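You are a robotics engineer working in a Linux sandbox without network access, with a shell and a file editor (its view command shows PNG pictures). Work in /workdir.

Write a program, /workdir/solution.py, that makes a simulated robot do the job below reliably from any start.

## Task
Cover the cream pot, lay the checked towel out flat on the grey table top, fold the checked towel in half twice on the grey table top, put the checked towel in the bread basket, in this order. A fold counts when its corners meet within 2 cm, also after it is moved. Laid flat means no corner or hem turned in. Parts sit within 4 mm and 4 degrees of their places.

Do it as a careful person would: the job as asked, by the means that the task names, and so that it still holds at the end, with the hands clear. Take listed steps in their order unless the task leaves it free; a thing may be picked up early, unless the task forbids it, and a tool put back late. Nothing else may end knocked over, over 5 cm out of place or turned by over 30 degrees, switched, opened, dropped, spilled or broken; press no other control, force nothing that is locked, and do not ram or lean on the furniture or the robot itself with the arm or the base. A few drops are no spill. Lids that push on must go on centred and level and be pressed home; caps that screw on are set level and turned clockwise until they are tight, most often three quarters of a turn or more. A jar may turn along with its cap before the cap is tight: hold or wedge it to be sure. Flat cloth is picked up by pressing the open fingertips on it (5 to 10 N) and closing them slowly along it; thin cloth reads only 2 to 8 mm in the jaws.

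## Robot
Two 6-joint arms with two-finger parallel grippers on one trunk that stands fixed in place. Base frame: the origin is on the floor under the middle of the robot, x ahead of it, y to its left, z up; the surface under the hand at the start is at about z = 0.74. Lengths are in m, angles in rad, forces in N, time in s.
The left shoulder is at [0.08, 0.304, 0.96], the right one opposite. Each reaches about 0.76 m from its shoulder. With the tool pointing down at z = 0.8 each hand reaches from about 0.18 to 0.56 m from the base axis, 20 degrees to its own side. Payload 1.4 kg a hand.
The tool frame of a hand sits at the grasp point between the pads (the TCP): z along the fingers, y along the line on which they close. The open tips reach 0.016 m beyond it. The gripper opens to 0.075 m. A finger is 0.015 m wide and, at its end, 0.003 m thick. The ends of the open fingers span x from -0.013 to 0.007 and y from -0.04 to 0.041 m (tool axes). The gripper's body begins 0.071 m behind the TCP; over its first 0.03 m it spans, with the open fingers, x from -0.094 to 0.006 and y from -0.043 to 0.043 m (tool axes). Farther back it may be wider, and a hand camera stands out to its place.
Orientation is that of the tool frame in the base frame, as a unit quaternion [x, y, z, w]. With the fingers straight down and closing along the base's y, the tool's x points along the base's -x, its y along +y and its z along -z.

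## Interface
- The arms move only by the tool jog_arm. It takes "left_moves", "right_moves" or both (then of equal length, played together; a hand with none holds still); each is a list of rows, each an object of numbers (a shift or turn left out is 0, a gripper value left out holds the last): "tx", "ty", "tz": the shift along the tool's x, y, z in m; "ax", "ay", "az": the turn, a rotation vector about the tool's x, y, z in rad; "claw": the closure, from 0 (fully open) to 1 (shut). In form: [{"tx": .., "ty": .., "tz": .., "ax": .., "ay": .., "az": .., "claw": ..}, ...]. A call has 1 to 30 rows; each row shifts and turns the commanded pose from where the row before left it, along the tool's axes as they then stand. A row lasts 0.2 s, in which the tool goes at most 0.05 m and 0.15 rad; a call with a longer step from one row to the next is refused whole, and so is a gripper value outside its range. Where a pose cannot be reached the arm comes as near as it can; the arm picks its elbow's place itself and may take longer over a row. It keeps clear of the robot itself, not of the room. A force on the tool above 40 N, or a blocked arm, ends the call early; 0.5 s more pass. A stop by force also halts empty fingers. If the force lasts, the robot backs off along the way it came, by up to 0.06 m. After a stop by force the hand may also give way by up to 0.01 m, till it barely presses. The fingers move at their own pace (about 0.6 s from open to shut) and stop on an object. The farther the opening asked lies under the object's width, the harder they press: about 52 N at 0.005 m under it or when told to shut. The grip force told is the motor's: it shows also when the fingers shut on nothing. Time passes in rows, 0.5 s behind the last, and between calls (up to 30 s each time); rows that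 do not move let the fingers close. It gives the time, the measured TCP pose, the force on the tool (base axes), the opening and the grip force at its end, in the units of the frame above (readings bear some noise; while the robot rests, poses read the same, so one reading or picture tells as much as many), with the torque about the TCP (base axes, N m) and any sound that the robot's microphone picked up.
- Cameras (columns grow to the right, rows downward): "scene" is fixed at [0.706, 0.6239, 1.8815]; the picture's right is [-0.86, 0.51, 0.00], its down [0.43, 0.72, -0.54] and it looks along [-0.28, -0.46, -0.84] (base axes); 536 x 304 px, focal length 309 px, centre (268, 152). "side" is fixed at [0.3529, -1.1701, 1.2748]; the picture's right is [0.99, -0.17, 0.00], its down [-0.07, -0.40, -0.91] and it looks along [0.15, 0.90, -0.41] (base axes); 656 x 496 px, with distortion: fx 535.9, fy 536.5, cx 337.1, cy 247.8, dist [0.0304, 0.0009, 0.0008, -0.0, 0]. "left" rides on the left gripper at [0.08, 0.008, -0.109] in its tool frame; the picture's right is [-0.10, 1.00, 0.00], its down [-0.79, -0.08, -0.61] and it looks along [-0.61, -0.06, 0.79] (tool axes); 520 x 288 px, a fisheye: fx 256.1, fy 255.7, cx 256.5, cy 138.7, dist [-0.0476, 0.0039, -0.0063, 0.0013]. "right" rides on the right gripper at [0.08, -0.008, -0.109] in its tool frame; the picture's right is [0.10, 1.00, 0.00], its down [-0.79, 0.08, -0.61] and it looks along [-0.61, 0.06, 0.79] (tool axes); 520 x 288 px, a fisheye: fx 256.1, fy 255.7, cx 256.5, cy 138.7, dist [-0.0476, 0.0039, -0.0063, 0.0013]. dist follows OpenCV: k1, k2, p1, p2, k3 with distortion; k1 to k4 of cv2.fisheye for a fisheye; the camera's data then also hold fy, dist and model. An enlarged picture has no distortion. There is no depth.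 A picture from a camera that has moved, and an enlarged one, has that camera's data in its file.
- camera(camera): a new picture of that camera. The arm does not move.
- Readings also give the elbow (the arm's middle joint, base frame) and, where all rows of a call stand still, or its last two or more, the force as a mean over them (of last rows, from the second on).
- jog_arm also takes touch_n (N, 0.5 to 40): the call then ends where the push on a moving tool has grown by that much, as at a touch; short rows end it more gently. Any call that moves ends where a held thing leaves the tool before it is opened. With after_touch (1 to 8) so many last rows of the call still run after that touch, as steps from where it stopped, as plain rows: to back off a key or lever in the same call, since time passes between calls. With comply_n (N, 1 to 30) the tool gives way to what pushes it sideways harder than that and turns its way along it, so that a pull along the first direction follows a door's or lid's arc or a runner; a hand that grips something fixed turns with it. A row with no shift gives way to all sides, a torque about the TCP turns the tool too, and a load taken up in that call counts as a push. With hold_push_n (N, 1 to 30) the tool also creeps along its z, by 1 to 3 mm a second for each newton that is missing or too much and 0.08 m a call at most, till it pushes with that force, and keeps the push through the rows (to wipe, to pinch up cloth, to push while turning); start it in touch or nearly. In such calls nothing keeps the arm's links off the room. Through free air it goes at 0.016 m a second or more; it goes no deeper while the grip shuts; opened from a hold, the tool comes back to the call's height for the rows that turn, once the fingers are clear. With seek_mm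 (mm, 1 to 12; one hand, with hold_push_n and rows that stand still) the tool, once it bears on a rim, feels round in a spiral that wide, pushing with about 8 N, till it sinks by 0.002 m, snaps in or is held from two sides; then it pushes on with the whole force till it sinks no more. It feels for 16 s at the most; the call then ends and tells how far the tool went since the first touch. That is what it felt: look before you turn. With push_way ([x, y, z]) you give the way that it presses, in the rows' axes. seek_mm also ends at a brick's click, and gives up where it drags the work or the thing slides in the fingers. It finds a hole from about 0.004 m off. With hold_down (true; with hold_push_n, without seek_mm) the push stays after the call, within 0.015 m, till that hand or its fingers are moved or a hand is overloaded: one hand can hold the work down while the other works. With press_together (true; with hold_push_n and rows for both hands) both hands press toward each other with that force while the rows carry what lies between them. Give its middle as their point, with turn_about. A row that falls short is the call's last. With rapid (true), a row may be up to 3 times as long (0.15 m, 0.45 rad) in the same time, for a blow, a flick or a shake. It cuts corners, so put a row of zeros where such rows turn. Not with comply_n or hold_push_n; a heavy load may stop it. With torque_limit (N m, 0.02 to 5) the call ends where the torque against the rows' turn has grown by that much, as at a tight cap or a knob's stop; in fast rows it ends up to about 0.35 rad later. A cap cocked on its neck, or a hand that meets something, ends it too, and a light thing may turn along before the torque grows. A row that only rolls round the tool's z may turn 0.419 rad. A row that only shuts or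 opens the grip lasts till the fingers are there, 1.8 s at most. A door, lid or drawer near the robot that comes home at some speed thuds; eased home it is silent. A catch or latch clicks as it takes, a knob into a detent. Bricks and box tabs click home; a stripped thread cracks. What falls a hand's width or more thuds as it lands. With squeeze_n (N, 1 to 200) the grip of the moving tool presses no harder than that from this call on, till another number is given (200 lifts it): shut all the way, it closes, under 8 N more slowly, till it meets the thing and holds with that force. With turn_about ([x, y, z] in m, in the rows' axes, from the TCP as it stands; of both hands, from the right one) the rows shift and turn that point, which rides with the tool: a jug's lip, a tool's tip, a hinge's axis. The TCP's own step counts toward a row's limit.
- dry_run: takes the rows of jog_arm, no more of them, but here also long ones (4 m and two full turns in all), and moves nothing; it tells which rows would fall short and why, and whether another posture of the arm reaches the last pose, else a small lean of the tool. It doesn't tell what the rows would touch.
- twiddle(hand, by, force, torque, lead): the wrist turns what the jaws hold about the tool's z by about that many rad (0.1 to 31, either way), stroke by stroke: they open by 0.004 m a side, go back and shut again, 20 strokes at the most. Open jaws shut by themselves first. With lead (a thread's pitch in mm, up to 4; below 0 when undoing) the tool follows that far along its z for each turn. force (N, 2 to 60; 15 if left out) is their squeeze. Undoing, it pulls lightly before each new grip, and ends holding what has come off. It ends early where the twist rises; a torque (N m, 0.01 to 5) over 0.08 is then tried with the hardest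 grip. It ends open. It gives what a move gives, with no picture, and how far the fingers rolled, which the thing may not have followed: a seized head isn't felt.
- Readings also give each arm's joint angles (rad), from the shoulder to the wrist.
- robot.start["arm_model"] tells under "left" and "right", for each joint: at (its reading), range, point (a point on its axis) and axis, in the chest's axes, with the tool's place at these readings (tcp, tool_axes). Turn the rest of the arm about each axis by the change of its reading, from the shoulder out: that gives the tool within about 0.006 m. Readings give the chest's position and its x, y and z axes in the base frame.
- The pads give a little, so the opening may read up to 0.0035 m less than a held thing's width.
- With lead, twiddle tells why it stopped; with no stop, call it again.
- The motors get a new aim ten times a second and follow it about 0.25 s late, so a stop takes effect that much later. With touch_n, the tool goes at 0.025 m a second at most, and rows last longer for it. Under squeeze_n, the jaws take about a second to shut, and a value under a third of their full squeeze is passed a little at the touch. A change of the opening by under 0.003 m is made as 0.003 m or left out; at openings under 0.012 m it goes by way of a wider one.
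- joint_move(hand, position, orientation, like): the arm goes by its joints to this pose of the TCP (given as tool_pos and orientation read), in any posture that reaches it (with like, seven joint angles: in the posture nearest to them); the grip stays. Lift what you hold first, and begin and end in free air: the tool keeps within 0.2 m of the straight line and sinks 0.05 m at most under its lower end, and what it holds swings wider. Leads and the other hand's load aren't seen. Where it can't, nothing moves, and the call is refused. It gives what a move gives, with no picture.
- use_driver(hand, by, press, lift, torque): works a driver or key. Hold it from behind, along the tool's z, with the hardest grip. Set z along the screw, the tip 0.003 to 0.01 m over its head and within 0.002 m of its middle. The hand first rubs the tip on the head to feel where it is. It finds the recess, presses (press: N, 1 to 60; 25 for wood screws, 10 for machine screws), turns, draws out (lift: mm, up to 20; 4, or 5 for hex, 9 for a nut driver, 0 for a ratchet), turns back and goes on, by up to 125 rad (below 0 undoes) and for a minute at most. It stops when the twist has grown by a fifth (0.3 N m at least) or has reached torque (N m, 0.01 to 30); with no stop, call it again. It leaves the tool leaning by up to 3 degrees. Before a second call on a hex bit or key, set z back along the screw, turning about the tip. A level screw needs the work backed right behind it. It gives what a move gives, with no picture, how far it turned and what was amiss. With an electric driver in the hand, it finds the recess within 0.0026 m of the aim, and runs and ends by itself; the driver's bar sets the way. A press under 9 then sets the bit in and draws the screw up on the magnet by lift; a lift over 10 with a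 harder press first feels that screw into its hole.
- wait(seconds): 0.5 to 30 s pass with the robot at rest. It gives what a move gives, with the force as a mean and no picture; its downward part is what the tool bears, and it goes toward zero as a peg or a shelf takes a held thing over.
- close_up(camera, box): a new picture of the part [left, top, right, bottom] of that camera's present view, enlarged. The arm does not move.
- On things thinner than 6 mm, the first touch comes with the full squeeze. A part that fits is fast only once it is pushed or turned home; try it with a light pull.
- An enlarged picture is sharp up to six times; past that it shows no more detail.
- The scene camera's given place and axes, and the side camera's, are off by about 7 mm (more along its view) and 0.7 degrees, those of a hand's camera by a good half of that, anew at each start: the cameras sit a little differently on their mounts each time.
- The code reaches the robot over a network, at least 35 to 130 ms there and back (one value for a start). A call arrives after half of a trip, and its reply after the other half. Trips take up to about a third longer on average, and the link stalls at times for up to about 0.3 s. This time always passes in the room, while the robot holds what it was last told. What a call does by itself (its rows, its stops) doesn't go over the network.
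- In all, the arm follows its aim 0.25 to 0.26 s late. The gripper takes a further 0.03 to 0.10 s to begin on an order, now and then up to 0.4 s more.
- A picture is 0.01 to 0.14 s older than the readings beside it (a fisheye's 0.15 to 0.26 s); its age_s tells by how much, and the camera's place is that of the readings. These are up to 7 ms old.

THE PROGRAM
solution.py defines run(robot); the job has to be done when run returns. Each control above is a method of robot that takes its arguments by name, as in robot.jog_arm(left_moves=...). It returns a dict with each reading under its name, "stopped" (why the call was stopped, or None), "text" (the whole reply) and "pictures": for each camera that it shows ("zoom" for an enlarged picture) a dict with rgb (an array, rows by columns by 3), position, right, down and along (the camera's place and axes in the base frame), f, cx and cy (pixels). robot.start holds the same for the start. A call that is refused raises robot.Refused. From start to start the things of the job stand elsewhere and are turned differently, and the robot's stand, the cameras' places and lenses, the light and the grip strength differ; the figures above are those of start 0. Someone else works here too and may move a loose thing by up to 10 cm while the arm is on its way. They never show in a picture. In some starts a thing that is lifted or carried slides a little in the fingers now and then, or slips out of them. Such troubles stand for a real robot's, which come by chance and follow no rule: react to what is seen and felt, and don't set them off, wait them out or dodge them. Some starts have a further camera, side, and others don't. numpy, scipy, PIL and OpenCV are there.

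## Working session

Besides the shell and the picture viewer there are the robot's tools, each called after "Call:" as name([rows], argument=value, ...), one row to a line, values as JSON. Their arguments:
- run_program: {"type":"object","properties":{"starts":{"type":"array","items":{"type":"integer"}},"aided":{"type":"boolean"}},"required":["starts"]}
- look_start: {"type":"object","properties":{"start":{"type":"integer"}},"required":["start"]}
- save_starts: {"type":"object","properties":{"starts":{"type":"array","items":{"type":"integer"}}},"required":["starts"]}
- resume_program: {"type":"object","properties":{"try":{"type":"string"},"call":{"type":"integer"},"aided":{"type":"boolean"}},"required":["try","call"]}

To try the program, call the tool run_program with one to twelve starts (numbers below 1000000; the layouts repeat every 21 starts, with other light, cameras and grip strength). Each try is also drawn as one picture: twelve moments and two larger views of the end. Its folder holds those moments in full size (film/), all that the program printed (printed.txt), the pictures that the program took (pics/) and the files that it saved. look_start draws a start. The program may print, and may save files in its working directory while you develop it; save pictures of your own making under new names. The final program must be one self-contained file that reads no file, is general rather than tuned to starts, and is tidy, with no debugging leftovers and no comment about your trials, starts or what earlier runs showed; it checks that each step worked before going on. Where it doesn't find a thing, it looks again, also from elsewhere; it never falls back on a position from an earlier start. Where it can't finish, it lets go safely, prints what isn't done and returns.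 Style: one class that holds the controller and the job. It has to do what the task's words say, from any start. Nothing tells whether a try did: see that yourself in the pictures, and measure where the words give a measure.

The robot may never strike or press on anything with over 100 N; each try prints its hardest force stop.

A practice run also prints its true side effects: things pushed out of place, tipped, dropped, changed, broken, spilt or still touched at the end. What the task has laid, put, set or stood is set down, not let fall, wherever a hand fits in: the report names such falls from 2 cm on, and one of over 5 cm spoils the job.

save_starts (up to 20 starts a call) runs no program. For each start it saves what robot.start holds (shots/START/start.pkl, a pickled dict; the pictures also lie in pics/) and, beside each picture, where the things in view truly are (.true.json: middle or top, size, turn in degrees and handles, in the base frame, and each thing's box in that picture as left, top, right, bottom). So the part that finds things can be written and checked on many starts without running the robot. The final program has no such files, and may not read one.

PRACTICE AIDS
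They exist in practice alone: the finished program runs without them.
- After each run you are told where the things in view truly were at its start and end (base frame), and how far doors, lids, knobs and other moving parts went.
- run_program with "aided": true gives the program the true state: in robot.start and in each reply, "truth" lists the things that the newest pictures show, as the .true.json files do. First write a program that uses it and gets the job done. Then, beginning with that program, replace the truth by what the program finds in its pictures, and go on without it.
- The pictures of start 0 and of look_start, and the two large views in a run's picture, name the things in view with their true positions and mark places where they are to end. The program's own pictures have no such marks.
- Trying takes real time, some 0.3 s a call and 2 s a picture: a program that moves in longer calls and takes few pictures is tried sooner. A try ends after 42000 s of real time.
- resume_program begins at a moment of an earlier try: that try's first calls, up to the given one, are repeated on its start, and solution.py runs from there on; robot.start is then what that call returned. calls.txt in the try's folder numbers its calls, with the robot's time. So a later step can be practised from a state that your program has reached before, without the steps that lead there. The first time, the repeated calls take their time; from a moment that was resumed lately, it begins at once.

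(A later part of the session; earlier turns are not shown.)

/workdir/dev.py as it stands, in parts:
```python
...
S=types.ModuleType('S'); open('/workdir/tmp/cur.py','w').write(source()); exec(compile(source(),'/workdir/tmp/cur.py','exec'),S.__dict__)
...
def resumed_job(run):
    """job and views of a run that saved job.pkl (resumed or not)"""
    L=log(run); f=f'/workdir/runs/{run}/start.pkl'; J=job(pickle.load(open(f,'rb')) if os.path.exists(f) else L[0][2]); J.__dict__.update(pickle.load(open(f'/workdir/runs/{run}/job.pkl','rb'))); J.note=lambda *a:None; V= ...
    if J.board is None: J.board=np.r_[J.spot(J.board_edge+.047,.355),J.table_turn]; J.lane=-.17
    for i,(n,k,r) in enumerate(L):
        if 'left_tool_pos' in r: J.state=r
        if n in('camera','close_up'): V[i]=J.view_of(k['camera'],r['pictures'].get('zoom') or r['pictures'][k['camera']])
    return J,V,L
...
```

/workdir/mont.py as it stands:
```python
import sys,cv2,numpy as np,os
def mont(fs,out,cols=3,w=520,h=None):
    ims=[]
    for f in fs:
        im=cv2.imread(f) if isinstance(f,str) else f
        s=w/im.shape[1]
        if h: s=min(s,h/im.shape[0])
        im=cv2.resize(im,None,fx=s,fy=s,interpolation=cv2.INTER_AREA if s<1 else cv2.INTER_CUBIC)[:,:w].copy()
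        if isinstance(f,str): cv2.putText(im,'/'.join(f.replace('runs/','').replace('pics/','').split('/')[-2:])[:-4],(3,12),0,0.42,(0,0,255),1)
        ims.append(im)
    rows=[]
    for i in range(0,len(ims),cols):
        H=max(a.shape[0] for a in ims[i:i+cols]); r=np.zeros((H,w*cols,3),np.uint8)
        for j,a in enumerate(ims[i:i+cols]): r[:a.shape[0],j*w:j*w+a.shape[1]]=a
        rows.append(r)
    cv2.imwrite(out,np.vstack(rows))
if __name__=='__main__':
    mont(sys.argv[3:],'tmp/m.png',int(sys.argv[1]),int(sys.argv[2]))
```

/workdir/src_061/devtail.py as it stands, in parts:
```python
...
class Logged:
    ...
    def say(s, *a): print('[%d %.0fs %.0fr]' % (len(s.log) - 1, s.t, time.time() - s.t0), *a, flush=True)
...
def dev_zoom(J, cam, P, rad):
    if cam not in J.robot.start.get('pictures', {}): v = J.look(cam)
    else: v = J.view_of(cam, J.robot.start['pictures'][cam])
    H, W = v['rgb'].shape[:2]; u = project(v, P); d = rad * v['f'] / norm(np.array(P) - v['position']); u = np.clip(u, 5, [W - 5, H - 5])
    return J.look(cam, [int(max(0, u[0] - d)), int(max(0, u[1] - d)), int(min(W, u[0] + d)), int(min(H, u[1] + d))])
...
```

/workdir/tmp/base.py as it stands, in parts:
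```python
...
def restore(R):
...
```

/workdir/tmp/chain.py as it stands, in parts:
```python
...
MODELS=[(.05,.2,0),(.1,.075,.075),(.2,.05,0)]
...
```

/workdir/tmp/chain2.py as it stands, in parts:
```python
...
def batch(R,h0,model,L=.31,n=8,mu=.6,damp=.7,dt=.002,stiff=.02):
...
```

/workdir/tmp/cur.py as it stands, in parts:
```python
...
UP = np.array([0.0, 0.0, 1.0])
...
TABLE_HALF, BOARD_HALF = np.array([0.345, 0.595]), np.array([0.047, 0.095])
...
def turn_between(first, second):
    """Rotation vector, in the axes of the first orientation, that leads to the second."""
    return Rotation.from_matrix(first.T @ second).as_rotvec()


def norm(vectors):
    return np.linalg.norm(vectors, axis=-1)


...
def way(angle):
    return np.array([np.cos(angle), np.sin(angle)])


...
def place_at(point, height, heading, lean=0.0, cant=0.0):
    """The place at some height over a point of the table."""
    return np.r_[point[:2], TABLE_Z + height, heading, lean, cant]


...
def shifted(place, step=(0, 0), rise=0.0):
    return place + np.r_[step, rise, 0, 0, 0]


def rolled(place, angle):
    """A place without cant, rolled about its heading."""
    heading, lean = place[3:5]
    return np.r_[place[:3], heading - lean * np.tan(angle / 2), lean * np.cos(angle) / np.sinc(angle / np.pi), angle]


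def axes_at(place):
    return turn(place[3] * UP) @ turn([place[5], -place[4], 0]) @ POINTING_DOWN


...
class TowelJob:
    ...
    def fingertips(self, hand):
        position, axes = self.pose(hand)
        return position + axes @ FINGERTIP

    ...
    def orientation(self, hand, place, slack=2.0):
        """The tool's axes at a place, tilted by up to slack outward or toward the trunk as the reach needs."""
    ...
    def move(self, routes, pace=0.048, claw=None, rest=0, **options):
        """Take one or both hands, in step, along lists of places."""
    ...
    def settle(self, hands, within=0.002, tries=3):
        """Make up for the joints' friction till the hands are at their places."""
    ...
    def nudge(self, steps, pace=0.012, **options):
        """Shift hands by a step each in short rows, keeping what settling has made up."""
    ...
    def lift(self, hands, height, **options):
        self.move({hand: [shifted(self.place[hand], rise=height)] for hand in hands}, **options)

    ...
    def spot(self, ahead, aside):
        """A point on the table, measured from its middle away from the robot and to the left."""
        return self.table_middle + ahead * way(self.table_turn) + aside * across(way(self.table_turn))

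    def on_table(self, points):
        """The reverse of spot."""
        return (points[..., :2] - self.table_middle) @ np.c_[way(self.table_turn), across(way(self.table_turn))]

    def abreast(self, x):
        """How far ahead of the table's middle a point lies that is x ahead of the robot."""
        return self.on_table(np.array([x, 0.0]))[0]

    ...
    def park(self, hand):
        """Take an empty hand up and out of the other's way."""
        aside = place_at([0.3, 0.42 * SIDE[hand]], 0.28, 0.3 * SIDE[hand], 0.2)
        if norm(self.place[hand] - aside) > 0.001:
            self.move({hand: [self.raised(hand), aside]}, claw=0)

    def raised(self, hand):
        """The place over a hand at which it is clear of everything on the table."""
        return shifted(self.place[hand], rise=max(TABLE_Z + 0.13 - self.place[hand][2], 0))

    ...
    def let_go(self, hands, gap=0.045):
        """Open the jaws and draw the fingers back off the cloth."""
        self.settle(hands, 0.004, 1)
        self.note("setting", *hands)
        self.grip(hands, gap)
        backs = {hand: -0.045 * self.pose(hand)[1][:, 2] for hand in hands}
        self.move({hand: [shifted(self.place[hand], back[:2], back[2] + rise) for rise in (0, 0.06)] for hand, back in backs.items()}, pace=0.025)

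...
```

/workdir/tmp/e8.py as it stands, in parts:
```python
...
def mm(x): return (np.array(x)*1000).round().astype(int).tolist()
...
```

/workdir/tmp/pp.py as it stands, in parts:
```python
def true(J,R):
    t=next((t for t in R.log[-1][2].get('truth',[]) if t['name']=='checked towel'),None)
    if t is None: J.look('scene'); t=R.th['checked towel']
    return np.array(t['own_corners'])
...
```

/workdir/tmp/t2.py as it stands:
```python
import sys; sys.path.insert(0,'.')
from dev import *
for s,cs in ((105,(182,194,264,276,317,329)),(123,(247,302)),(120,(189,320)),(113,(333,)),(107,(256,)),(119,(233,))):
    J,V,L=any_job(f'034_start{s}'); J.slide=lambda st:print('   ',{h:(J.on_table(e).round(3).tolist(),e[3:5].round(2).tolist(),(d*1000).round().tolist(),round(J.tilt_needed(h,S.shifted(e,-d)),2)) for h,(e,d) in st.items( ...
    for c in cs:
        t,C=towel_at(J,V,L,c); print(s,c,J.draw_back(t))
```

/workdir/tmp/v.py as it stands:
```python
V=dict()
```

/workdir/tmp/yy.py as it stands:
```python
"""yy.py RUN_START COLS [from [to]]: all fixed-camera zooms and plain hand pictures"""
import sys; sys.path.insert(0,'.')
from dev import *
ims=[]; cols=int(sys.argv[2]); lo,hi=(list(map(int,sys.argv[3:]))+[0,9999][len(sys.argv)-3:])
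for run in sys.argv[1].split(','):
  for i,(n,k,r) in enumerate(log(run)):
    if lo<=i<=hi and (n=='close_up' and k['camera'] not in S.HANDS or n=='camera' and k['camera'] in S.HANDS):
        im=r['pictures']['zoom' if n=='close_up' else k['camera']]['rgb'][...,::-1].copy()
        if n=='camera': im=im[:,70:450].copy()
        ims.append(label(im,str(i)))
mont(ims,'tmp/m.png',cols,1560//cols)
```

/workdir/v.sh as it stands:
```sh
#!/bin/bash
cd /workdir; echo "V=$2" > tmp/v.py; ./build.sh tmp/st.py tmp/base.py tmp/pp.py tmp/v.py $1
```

View /workdir/tmp/m.png

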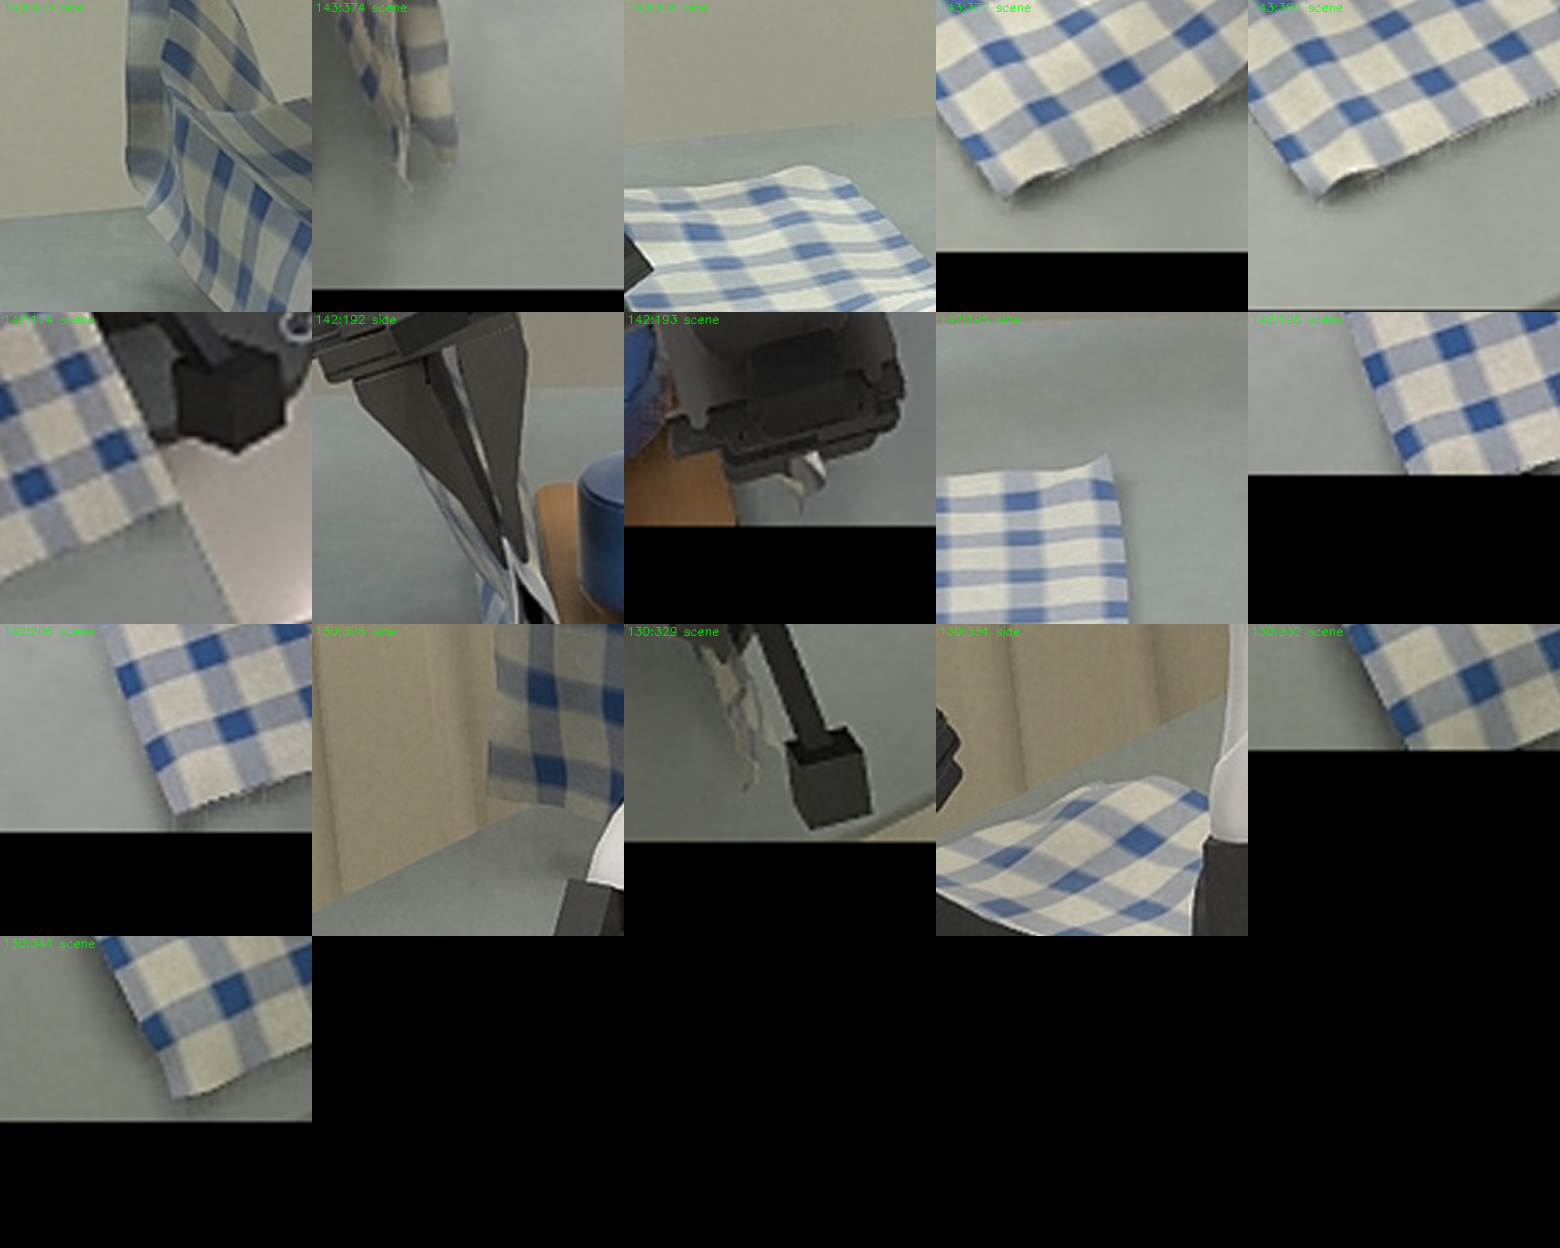

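```bash
cd /workdir; ls tmp/chain*; cat $(ls -t tmp/chain*.py | tail -1); echo ------; cat $(ls -t tmp/chain*.py | head -1)
```

```text
tmp/chain.py
tmp/chain2.py
import numpy as np, cv2
def lagged(rows,model,dt,extra=0.6):
    P=np.vstack([[0,0],np.cumsum(rows,0)]); t=np.arange(0,len(rows)*.2+extra,dt); tk=np.arange(len(P))*.2
    d,t1,t2=model; u=np.c_[np.interp(t-d,tk,P[:,0]),np.interp(t-d,tk,P[:,1])]
    for tau in (t1,t2):
        if tau:
            y=np.zeros(2); o=[]
            for q in u: y=y+(q-y)*dt/tau; o.append(y)
            u=np.array(o)
    return u
def sim(rows,h0,model,L=.31,n=10,mu=.6,damp=.5,dt=.001,edge=-9):
    u=lagged(rows,model,dt)+[0,h0]; l=L/n
    X=u[0]+np.outer(np.arange(n+1),[0,-l]); V=np.zeros_like(X); w=np.r_[0,np.ones(n-1),2]; first=None; frames=[]
    for i,q in enumerate(u):
        V[:,1]-=9.81*dt; V*=1-damp*dt; Y=X+V*dt; Y[0]=q
        for it in range(12):
            for par in (0,1):
                a=np.arange(par,n,2); d=Y[a+1]-Y[a]; m=np.hypot(*d.T)[:,None]; c=d*(1-l/m)/(w[a]+w[a+1])[:,None]
                Y[a]+=c*w[a,None]; Y[a+1]-=c*w[a+1,None]
        pen=np.where(Y[:,0]>edge,np.maximum(-Y[:,1],0),0); Y[:,1]+=pen; s=Y[:,0]-X[:,0]; Y[:,0]-=np.sign(s)*np.minimum(abs(s),mu*pen)
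        V=(Y-X)/dt; X=Y
        if first is None and pen[-1]>0: d=X[-3]-X[-1]; first=(i*dt,X[-1,0],np.degrees(np.arctan2(d[0],d[1])),X[0].copy(),V[-1].copy())
        if i%100==0: frames.append(X.copy())
    return first,X,frames
MODELS=[(.05,.2,0),(.1,.075,.075),(.2,.05,0)]
def show(sets,f='tmp/m.png'):
    R=[]
    for rows,h0 in sets:
        ims=[]
        for m in MODELS:
            first,X,F=sim(np.array(rows),h0,m); im=np.full((260,520,3),255,np.uint8); px=lambda P:(np.c_[330+P[:,0]*600,240-P[:,1]*600]).astype(np.int32)
            cv2.line(im,(0,240),(520,240),(0,0,0))
            for k,P in enumerate(F): cv2.polylines(im,[px(P)],False,(255-k*10,60,k*10),1)
            print(m,'t %.2f land %.3f tilt %.0f'%first[:3],'hand',first[3].round(3),'v',first[4].round(2),'minx %.3f'%min(P[:,0].min() for P in F),'end tip %.3f hand %.3f span %.3f'%(X[-1,0],X[0,0],X[0,0]-X[-1,0])); ims.append(im)
        R.append(np.hstack(ims)); print()
    cv2.imwrite(f,np.vstack(R))
if __name__=='__main__':
    S=[]
    for v in (.05,.075,.1):
        S.append(([(-v,0),(-v,0),(v,-.06),(v*.8,-.09),(.03,-.07),(.02,-.06),(.01,-.03)],.345))
    S.append(([(-.06,0),(-.06,0),(0,-.02),(.06,-.09),(.05,-.09),(.03,-.06),(.02,-.05)],.345))
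    show(S)
------
import numpy as np,sys
sys.path.insert(0,'tmp')
from chain import MODELS,show
def batch(R,h0,model,L=.31,n=8,mu=.6,damp=.7,dt=.002,stiff=.02):
    B,K,_=R.shape; P=np.concatenate([np.zeros((B,1,2)),np.cumsum(R,1)],1); P[...,1]+=h0[:,None]; l=L/n
    d,t1,t2=model; y1=P[:,0].copy(); y2=y1.copy(); X=y1[:,None]+np.outer(np.arange(n+1),[0,-l]); V=np.zeros_like(X); w=np.r_[0,np.ones(n-1),2]
    got=np.zeros(B,bool); ang=np.zeros(B); vx=np.zeros(B); hmin=np.zeros(B); tmin=np.zeros(B); back=np.zeros(B); x1=np.zeros(B)
    for t in np.arange(0,K*.2+.6,dt):
        s=np.clip((t-d)/.2,0,K-1e-9); k=int(s); u=P[:,k]+(s-k)*R[:,k]
        y1+=(u-y1)*dt/t1; y2=y2+(y1-y2)*dt/t2 if t2 else y1
        V[...,1]-=9.81*dt; V*=1-damp*dt; Y=X+V*dt; Y[:,0]=y2
        c=(Y[:,:-2]+Y[:,2:]-2*Y[:,1:-1])*.002; Y[:,1:-1]+=2*c; Y[:,:-2]-=c; Y[:,2:]-=c; Y[:,0]=y2
        for it in range(8):
            for par in (0,1):
                a=np.arange(par,n,2); e=Y[:,a+1]-Y[:,a]; m=np.sqrt((e*e).sum(-1))[...,None]; c=e*(1-l/m)/(w[a]+w[a+1])[:,None]
                Y[:,a]+=c*w[a,None]; Y[:,a+1]-=c*w[a+1,None]
        pen=np.maximum(-Y[...,1],0); Y[...,1]+=pen; s=Y[...,0]-X[...,0]; Y[...,0]-=np.sign(s)*np.minimum(abs(s),mu*pen)
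        new=~got&(pen[:,-1]>0); e=Y[:,-3]-Y[:,-1]; ang[new]=np.degrees(np.arctan2(e[new,0],e[new,1])); vx[new]=V[new,-1,0]; x1[new]=Y[new,-1,0]; got|=new
        V=(Y-X)/dt; X=Y; hmin=np.minimum(hmin,y2[:,0]); tmin=np.minimum(tmin,X[:,-1,0])
    return dict(ang=ang,vx=vx,tip=X[:,-1,0],hand=X[:,0,0],cmin=P[...,0].min(1),hmin=hmin,tmin=tmin,x1=x1,z=X[:,0,1])
def rows_of(p):
    R=p[:,1:11].reshape(-1,5,2).copy(); R*=np.minimum(1,.125/np.linalg.norm(R,axis=-1,keepdims=True)); h0=np.clip(p[:,0],.345,.42)
    end=R.sum(1); goal=np.c_[p[:,11]-end[:,0],.03-h0-end[:,1]]
    return np.concatenate([R,np.stack([goal*.4,goal*.35,goal*.25],1)],1),h0
if __name__=='__main__':
    rng=np.random.default_rng(0); m=np.r_[.36,-.07,0,-.07,-.01,.05,-.07,.07,-.09,.04,-.07,.09]; sd=np.r_[.02,[.025]*10,.03]
    for g in range(14):
        p=m+sd*rng.standard_normal((300,12)); R,h0=rows_of(p); sc=[]
        for M in MODELS:
            o=batch(R,h0,M); sc.append((o['cmin']-o['tip'])-3*np.maximum(.297-(o['hand']-o['tip']),0)-.003*np.maximum(50-o['ang'],0)-.2*np.maximum(-o['vx']-.05,0)-.3*abs(o['tmin']-o['tip'])-.002*np.maximum(o['ang']-85,0))
        s=.5*np.min(sc,0)+.5*np.mean(sc,0)-.15*np.linalg.norm(R,axis=-1).max(1); b=np.argsort(-s)[:30]; m=p[b].mean(0); sd=.6*p[b].std(0)+.45*sd
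        print(g,s[b].mean().round(3),flush=True)
    R,h0=rows_of(m[None]); print(R[0].round(3).tolist(),h0)
    for M in MODELS: print({k:v.round(3)[0] for k,v in batch(R,h0,M).items()})
    show([(R[0],h0[0])])
```

```bash
cd /workdir; cat > tmp/chain3.py <<'E'
import numpy as np,sys
sys.path.insert(0,'tmp')
from chain import MODELS
from chain2 import batch
C={
'slow':(.15,[(.017,.145),(.034,.14),(.052,.135),(.069,.13),(.085,.12),(.1,.11),(.117,.1),(.13,.09)]),
'a':(.178,[(.069,.146),(.143,.096),(.2,.046),(.23,.028)]),
'b':(.17,[(.069,.135),(.143,.09),(.2,.046),(.23,.028)]),
'c':(.165,[(.08,.125),(.155,.08),(.21,.04),(.23,.028)]),
'd':(.16,[(.1,.12),(.18,.07),(.22,.035),(.23,.028)]),
'e':(.178,[(.11,.12),(.19,.06),(.22,.035),(.23,.028)]),
'f':(.178,[(.12,.10),(.19,.05),(.22,.035),(.23,.028)]),
'g':(.16,[(.13,.11),(.2,.05),(.22,.035),(.23,.028)]),
'h':(.178,[(.04,.17),(.16,.09),(.21,.04),(.23,.028)]),
'i':(.19,[(.1,.13),(.19,.05),(.22,.035),(.23,.028)]),
'j':(.19,[(.12,.11),(.19,.04),(.22,.03),(.23,.028)]),
}
R=np.array([np.diff(np.array([(0,h)]+p+[p[-1]]*(8-len(p))),axis=0) for h,p in C.values()]); h0=np.array([h for h,p in C.values()])
out=[batch(R,h0,M,L=.146,n=8,mu=.4,damp=dm) for M in MODELS for dm in (.7,)]
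for i,k in enumerate(C): print(k,' | '.join('ang %3.0f vx %5.2f x1 %.3f span %.3f'%(o['ang'][i],o['vx'][i],o['x1'][i],o['hand'][i]-o['tip'][i]) for o in out))
E
OMP_NUM_THREADS=1 python3 tmp/chain3.py
```

```text
slow ang   4 vx  0.10 x1 0.007 span 0.083 | ang   6 vx  0.10 x1 0.005 span 0.083 | ang  10 vx  0.10 x1 0.002 span 0.082
a ang  12 vx  0.46 x1 0.040 span 0.137 | ang  21 vx  0.52 x1 0.035 span 0.136 | ang  34 vx  0.65 x1 0.035 span 0.135
b ang  18 vx  0.37 x1 0.021 span 0.137 | ang  26 vx  0.37 x1 0.017 span 0.135 | ang  42 vx  0.50 x1 0.019 span 0.133
c ang  24 vx  0.27 x1 0.010 span 0.137 | ang  29 vx  0.25 x1 0.007 span 0.136 | ang  50 vx  0.45 x1 0.013 span 0.134
d ang  29 vx  0.27 x1 0.008 span 0.137 | ang  35 vx  0.30 x1 0.009 span 0.133 | ang  62 vx  0.65 x1 0.029 span 0.122
e ang  32 vx  0.51 x1 0.027 span 0.137 | ang  43 vx  0.56 x1 0.027 span 0.124 | ang  68 vx  0.79 x1 0.044 span 0.116
f ang  36 vx  0.38 x1 0.013 span 0.137 | ang  44 vx  0.37 x1 0.010 span 0.137 | ang  79 vx  0.76 x1 0.032 span 0.121
g ang  38 vx  0.36 x1 0.012 span 0.137 | ang  49 vx  0.50 x1 0.020 span 0.120 | ang  80 vx  0.86 x1 0.057 span 0.106
h ang  18 vx  0.31 x1 0.037 span 0.133 | ang  17 vx  0.35 x1 0.038 span 0.119 | ang   9 vx  0.48 x1 0.040 span 0.109
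i ang  26 vx  0.55 x1 0.035 span 0.137 | ang  38 vx  0.58 x1 0.032 span 0.132 | ang  62 vx  0.74 x1 0.041 span 0.131
j ang  36 vx  0.54 x1 0.027 span 0.137 | ang  49 vx  0.57 x1 0.026 span 0.137 | ang  79 vx  0.82 x1 0.045 span 0.125
```

```bash
cd /workdir; cat > tmp/t1.py <<'E'
ORDER={'061_start142':[2,1,0,3],'061_start131':[2,1,0,3],'061_start143':[2,1,0,3],'061_start130':[2,1,0,3]}
def rel(J,R,tag,cams=()):
    C=true(J,R)[V.get('order',[2,1,0,3])]; P=C.mean(0)
    for cam in cams:
        if cam in R.start['pictures']: dev_zoom(J,cam,P+[-.03,-.02,.03],.11)
    D=C-np.median(C,0)
    R.say(tag,'x',mm(D[:,0]),'y',mm(D[:,1]),'z',mm(D[:,2]),'max',round(1000*max(norm((a-b)[:2]) for a in C for b in C)),round(1000*max(norm(a-b) for a in C for b in C)),'from hand',mm(P-J.fingertips('left')),'table',mm(J.on_table(P)),mm(P[2]-.74))
def held(J):
    J.place['right']=rolled(np.r_[J.fingertips('right'),J.table_turn,.15,0],1.1); J.place['left']=np.r_[J.fingertips('left'),J.table_turn,0,0]
def pair(J,apart,far,tilt):
    ahead,h,k=way(J.table_turn),J.table_turn,tilt/.42; tip=far+k*np.array([-.025,.05]); z=.24+.05*k
    return {'left':[place_at(tip,z,h+.05-.1*k,.19+.43*k,-.45)],'right':[place_at(tip-np.cos(tilt)*apart*ahead,z-np.sin(tilt)*apart,h-.05+.15*k,.12+.45*k,.7-.03*k)]}
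def course(J,rows):
    lane=max(-.215,J.abreast(.3))
    return [place_at(J.spot(lane+a,TABLE_HALF[1]-i),z,J.table_turn+h,lean,cant) for i,a,z,h,lean,cant in rows]
def finish(J,R):
    J.let_go(['left'],.025); J.park('left'); rel(J,R,'END',('side','scene'))
def experiment(R):
    J,s=restore(R); J.note=lambda *a:None
    if V.get('held',1):
        held(J); apart,far=norm(J.fingertips('left')-J.fingertips('right'))+.004,J.place['left'][:2].copy()
        for k,t in enumerate(V['tilts']): J.move(pair(J,apart,far,t),pace=.03,rest=2); rel(J,R,'tilt %.2f'%t,('side','scene')*(k in(0,len(V['tilts'])-1)))
        J.let_go(['right'],.03); J.park('right'); rel(J,R,'alone')
    else: J.place['left']=np.r_[J.fingertips('left'),V['at']]
    for part in V['comb']:
        J.move({'left':course(J,part)},pace=.022 if part[0][2]<.2 else .035,rest=1); rel(J,R,'comb %s'%(part[-1],),('side',))
    finish(J,R)
E
./v.sh tmp/t1.py "dict(tilts=[0,.14,.28,.42],comb=[[(-.06,0,.27,0,.6,0)],[(-.06,0,.1,0,.6,0),(.02,.01,.08,0,.47,.18)],[(.08,.04,.06,0,.35,.4)],[(.13,.07,.04,0,.22,.55)],[(.17,.09,.035,0,.2,.6)],[(.21,.11,.03,0,.2,.65)],[(.3,.11,.025,-.1,.18,.8),(.44,.07,.022,-.3,.15,.8)]])"
cat > tmp/dry_t1.py <<'E'
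import sys; sys.path.insert(0,'.')
from dev import *
J,V,L=resumed_job('061_start142'); print(J.table_middle,J.table_turn,J.board_edge,J.pot)
lane=max(-.215,J.abreast(.3))
for i,a,z,h,lean,cant in [(-.06,0,.27,0,.6,0),(-.06,0,.1,0,.6,0),(.02,.01,.08,0,.47,.18),(.08,.04,.06,0,.35,.4),(.13,.07,.04,0,.22,.55),(.17,.09,.035,0,.2,.6),(.21,.11,.03,0,.2,.65),(.3,.11,.025,-.1,.18,.8),(.44,.07,.022,-.3,.15,.8)]:
    p=S.place_at(J.spot(lane+a,S.TABLE_HALF[1]-i),z,J.table_turn+h,lean,cant); ax=J.orientation('left',p); print(p, None if ax is None else S.norm(S.turn_between(ax,S.axes_at(p))).round(3))
E
OMP_NUM_THREADS=1 python3 tmp/dry_t1.py
```

```text
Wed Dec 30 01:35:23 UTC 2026
[ 0.577 -0.02 ] 0.003361344537814859 0.006424280085675677 [0.6303 0.2833 0.8041 0.0001 0.0001]
[0.3598 0.6343 1.01   0.0034 0.6    0.    ] 0.0
[0.3598 0.6343 0.84   0.0034 0.6    0.    ] 0.0
[0.3701 0.5543 0.82   0.0034 0.47   0.18  ] 0.0
[0.4003 0.4944 0.8    0.0034 0.35   0.4   ] 0.0
[0.4304 0.4445 0.78   0.0034 0.22   0.55  ] 0.0
[0.4506 0.4046 0.775  0.0034 0.2    0.6   ] 0.0
[0.4707 0.3646 0.77   0.0034 0.2    0.65  ] 0.0
[ 0.471   0.2746  0.765  -0.0966  0.18    0.8   ] 0.0
[ 0.4315  0.1345  0.762  -0.2966  0.15    0.8   ] 0.0
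```

Call:
resume_program(try="061_start142", call=230, aided=true)

```text
start 142: the program ran to its end; ended at 372 s after 33 calls; force stops 0; side effects: none; picture: runs/062_start142/film.png
truly, at the start (base frame, m): sour cream lid middle [0.645, 0.432, 0.765], turned -166.0 degrees; checked towel middle [0.445, 0.362, 0.764], its own corners [[0.348, 0.319, 0.741], [0.383, 0.454, 0.741], [0.459, 0.396, 0.792], [0.467, 0.262, 0.772]], 21% lying open; grey table top top [0.585, -0.025, 0.74], turned -90.0 degrees; basket top [0.44, -0.322, 0.745], turned -110.0 degrees; sour cream pot middle [0.635, 0.28, 0.775], turned -90.0 degrees; serving board middle [0.635, 0.33, 0.744], turned -90.0 degrees; bread basket middle [0.44, -0.322, 0.762], turned -110.0 degrees
truly, at the end (base frame, m): sour cream lid middle [0.637, 0.279, 0.814], turned -177.0 degrees; checked towel middle [0.432, 0.251, 0.744], its own corners [[0.546, 0.33, 0.746], [0.534, 0.336, 0.755], [0.548, 0.322, 0.764], [0.547, 0.322, 0.741]], 26% lying open; grey table top top [0.585, -0.025, 0.74], turned -90.0 degrees; basket top [0.44, -0.322, 0.745], turned -110.0 degrees; bread basket middle [0.44, -0.322, 0.762], turned -110.0 degrees; kefir jar lid middle [0.47, -0.682, 0.747], turned 90.0 degrees; sour cream pot middle [0.635, 0.28, 0.775], turned -90.0 degrees; serving board middle [0.635, 0.33, 0.744], turned -90.0 degrees
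```

```bash
cd /workdir; cat runs/062_start142/out.txt | cut -c1-250; OMP_NUM_THREADS=1 python3 tmp/yy.py 062_start142 5
```

```text
[2 338s 12r] restored 061_start142
[5 340s 43r] tilt 0.00 x [-1, -9, 1, 7] y [11, 10, -10, -16] z [2, -2, -3, 6] max 31 32 from hand [27, 5, -220] table [-100, 159] 5
[6 342s 58r] tilt 0.14 x [0, -14, -1, 4] y [12, 6, -7, -12] z [3, -6, -3, 8] max 25 29 from hand [64, -6, -215] table [-71, 163] 42
[7 343s 72r] tilt 0.28 x [-1, -13, 1, 3] y [13, 7, -7, -14] z [3, -6, -2, 8] max 27 30 from hand [91, -2, -204] table [-52, 185] 69
[10 345s 87r] tilt 0.42 x [0, -10, 3, 1] y [12, 7, -7, -14] z [2, -9, -2, 8] max 26 29 from hand [116, -5, -191] table [-36, 201] 99
[13 351s 131r] alone x [-8, -8, 8, 15] y [23, -2, 2, -6] z [4, -9, -3, 8] max 36 37 from hand [66, 51, -199] table [-85, 258] 91
[15 354s 156r] comb (-0.06, 0, 0.27, 0, 0.6, 0) x [-10, -9, 9, 15] y [27, -2, 2, -7] z [10, -9, -4, 4] max 42 42 from hand [78, 67, -192] table [-132, 718] 78
[17 357s 188r] comb (0.02, 0.01, 0.08, 0, 0.47, 0.18) x [5, -20, -1, 1] y [9, 8, -9, -19] z [8, -8, -4, 4] max 34 36 from hand [112, 35, -193] table [-89, 609] -118
[19 359s 201r] comb (0.08, 0.04, 0.06, 0, 0.35, 0.4) x [9, -18, 1, -1] y [10, 13, -10, -20] z [9, -3, -3, 3] max 37 38 from hand [83, 92, -162] table [-88, 608] -99
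[21 360s 218r] comb (0.13, 0.07, 0.04, 0, 0.22, 0.55) x [8, -8, 1, -1] y [15, 7, -7, -18] z [11, -1, -3, 1] max 34 36 from hand [61, 148, -108] table [-80, 614] -65
[23 362s 235r] comb (0.17, 0.09, 0.035, 0, 0.2, 0.6) x [6, -10, 0, 0] y [13, 7, -7, -11] z [17, 2, -4, -2] max 25 31 from hand [54, 190, -62] table [-67, 617] -26
[25 363s 250r] comb (0.21, 0.11, 0.03, 0, 0.2, 0.65) x [2, -15, -2, 2] y [-4, 5, 3, -4] z [15, 5, -4, -9] max 19 24 from hand [50, 210, -20] table [-52, 595] 12
[27 366s 282r] comb (0.44, 0.07, 0.022, -0.3, 0.15, 0.8) x [2, -12, 0, 1] y [-5, 9, 4, -4] z [14, 5, -4, -9] max 20 23 from hand [107, 195, -13] table [-32, 349] 12
[33 372s 316r] END x [2, -12, 0, 1] y [-4, 10, 4, -4] z [14, 5, -4, -9] max 20 24 from hand [241, -91, -270] table [-32, 348] 12
[33 372s 316r] end
```

View /workdir/tmp/m.png

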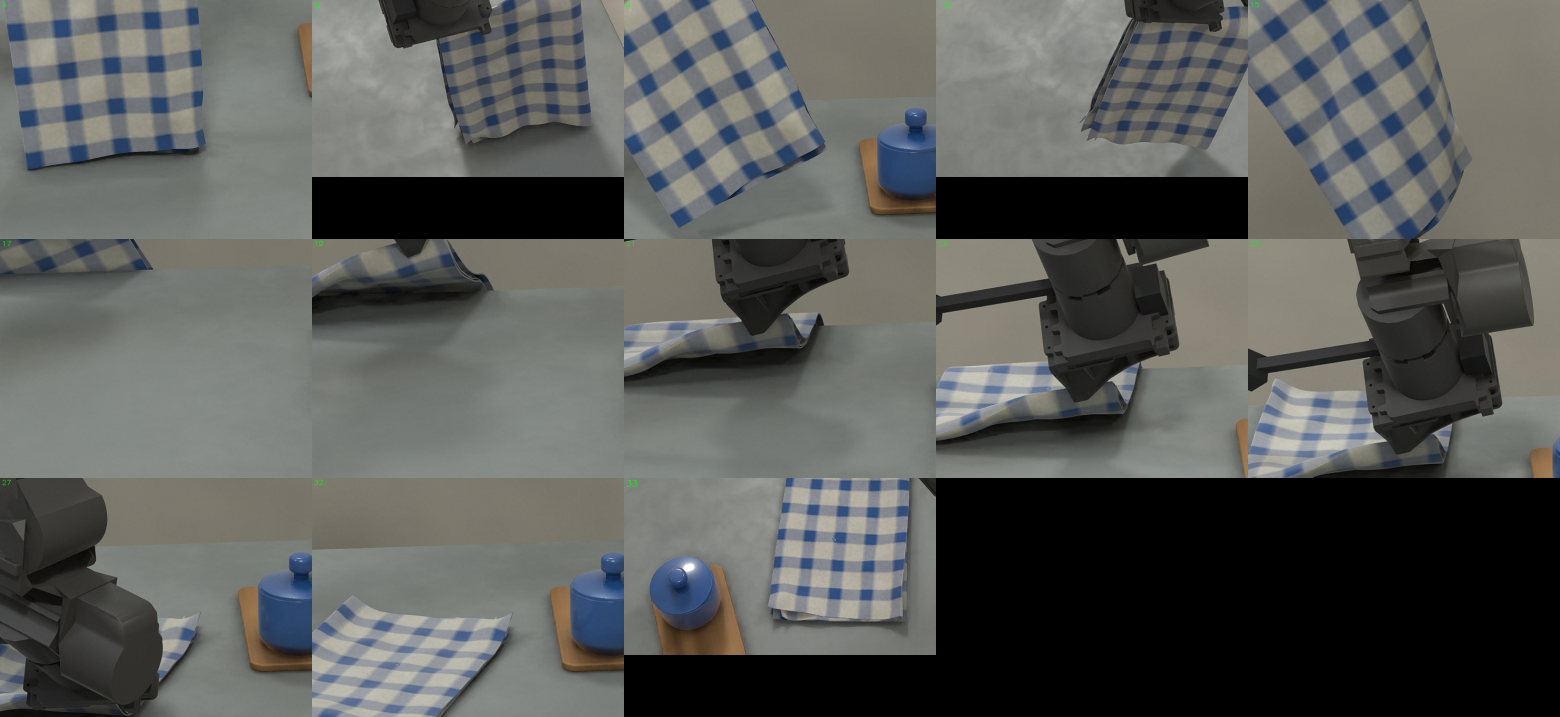

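```bash
cd /workdir
cat tmp/t1.py | sed '/^def experiment/,$d' > tmp/t2.py; cat >> tmp/t2.py <<'E'
def experiment(R):
    J,s=restore(R); J.note=lambda *a:None; rel(J,R,'before')
    for z,d in V['sweeps']:
        C=true(J,R).mean(0)[:2]; d=way(d); h=-1.2
        a,b=place_at(C-.06*d+[0,-.008],z+J.floor['left'],h,.2),place_at(C+.012*d+[0,-.008],z+J.floor['left'],h,.2)
        J.move({'left':[J.raised('left'),shifted(a,rise=.06),shifted(a,rise=.012)]},claw=1); J.settle(['left'],.0015,2); J.nudge({'left':-.012*UP}); J.settle(['left'],.0015,2); z0=J.fingertips('left')[2]
        J.move({'left':[b]},pace=.012); z1=J.fingertips('left')[2]; J.lift(['left'],.08); R.say('z',z,mm([z0-.74,z1-.74])); rel(J,R,'swept',('side',))
E
OMP_NUM_THREADS=1 python3 tmp/state.py 061_start142 062_start142 061_start143; ./v.sh tmp/t2.py "dict(sweeps=[(.017,.3),(.012,.3),(.008,.3),(.004,.3)])"; tail -3 runs/062_start142/calls.txt
```

```text
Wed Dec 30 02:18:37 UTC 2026
261 372.1 s jog_arm
262 372.2 s close_up
263 372.2 s close_up
```

```bash
cd /workdir; tail -12 solution.py | cut -c1-200; cat tmp/v.py; ls runs | tail -3
```

```text
def course(J,rows):
    lane=max(-.215,J.abreast(.3))
    return [place_at(J.spot(lane+a,TABLE_HALF[1]-i),z,J.table_turn+h,lean,cant) for i,a,z,h,lean,cant in rows]
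def finish(J,R):
    J.let_go(['left'],.025); J.park('left'); rel(J,R,'END',('side','scene'))
def experiment(R):
    J,s=restore(R); J.note=lambda *a:None; rel(J,R,'before')
    for z,d in V['sweeps']:
        C=true(J,R).mean(0)[:2]; d=way(d); h=-1.2
        a,b=place_at(C-.06*d+[0,-.008],z+J.floor['left'],h,.2),place_at(C+.012*d+[0,-.008],z+J.floor['left'],h,.2)
        J.move({'left':[J.raised('left'),shifted(a,rise=.06),shifted(a,rise=.012)]},claw=1); J.settle(['left'],.0015,2); J.nudge({'left':-.012*UP}); J.settle(['left'],.0015,2); z0=J.fingertips('left')
        J.move({'left':[b]},pace=.012); z1=J.fingertips('left')[2]; J.lift(['left'],.08); R.say('z',z,mm([z0-.74,z1-.74])); rel(J,R,'swept',('side',))
V=dict(sweeps=[(.017,.3),(.012,.3),(.008,.3),(.004,.3)])
061_start145
061_start146
062_start142
```

```bash
cd /workdir; ls; wc -l src/*.py; cat tmp/t2.py; cat v.sh; cat build.sh
```

```text
MUJOCO_LOG.TXT
__pycache__
build.sh
dev.py
mont.py
pics
runs
shots
solution.py
src
src_010
src_013
src_015
src_016
src_023
src_024
src_028
src_033
src_034
src_038
src_046
src_054
src_056
src_058
src_060
src_061
src_old
start0
tmp
v.sh
  220 src/00_head.py
  179 src/10_motion.py
  137 src/20_camera.py
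  141 src/25_things.py
  121 src/30_sight.py
  143 src/35_lid.py
  382 src/40_towel.py
  267 src/50_fold.py
   42 src/devtail.py
 1632 total
ORDER={'061_start142':[2,1,0,3],'061_start131':[2,1,0,3],'061_start143':[2,1,0,3],'061_start130':[2,1,0,3]}
def rel(J,R,tag,cams=()):
    C=true(J,R)[V.get('order',[2,1,0,3])]; P=C.mean(0)
    for cam in cams:
        if cam in R.start['pictures']: dev_zoom(J,cam,P+[-.03,-.02,.03],.11)
    D=C-np.median(C,0)
    R.say(tag,'x',mm(D[:,0]),'y',mm(D[:,1]),'z',mm(D[:,2]),'max',round(1000*max(norm((a-b)[:2]) for a in C for b in C)),round(1000*max(norm(a-b) for a in C for b in C)),'from hand',mm(P-J.fingertips('left')),'table',mm(J.on_table(P)),mm(P[2]-.74))
def held(J):
    J.place['right']=rolled(np.r_[J.fingertips('right'),J.table_turn,.15,0],1.1); J.place['left']=np.r_[J.fingertips('left'),J.table_turn,0,0]
def pair(J,apart,far,tilt):
    ahead,h,k=way(J.table_turn),J.table_turn,tilt/.42; tip=far+k*np.array([-.025,.05]); z=.24+.05*k
    return {'left':[place_at(tip,z,h+.05-.1*k,.19+.43*k,-.45)],'right':[place_at(tip-np.cos(tilt)*apart*ahead,z-np.sin(tilt)*apart,h-.05+.15*k,.12+.45*k,.7-.03*k)]}
def course(J,rows):
    lane=max(-.215,J.abreast(.3))
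    return [place_at(J.spot(lane+a,TABLE_HALF[1]-i),z,J.table_turn+h,lean,cant) for i,a,z,h,lean,cant in rows]
def finish(J,R):
    J.let_go(['left'],.025); J.park('left'); rel(J,R,'END',('side','scene'))
def experiment(R):
    J,s=restore(R); J.note=lambda *a:None; rel(J,R,'before')
    for z,d in V['sweeps']:
        C=true(J,R).mean(0)[:2]; d=way(d); h=-1.2
        a,b=place_at(C-.06*d+[0,-.008],z+J.floor['left'],h,.2),place_at(C+.012*d+[0,-.008],z+J.floor['left'],h,.2)
        J.move({'left':[J.raised('left'),shifted(a,rise=.06),shifted(a,rise=.012)]},claw=1); J.settle(['left'],.0015,2); J.nudge({'left':-.012*UP}); J.settle(['left'],.0015,2); z0=J.fingertips('left')[2]
        J.move({'left':[b]},pace=.012); z1=J.fingertips('left')[2]; J.lift(['left'],.08); R.say('z',z,mm([z0-.74,z1-.74])); rel(J,R,'swept',('side',))
#!/bin/bash
cd /workdir; echo "V=$2" > tmp/v.py; ./build.sh tmp/st.py tmp/base.py tmp/pp.py tmp/v.py $1
#!/bin/bash
cd /workdir; cat src/[0-9]*.py src/devtail.py "$@" > solution.py; python3 -m py_compile solution.py; date
```

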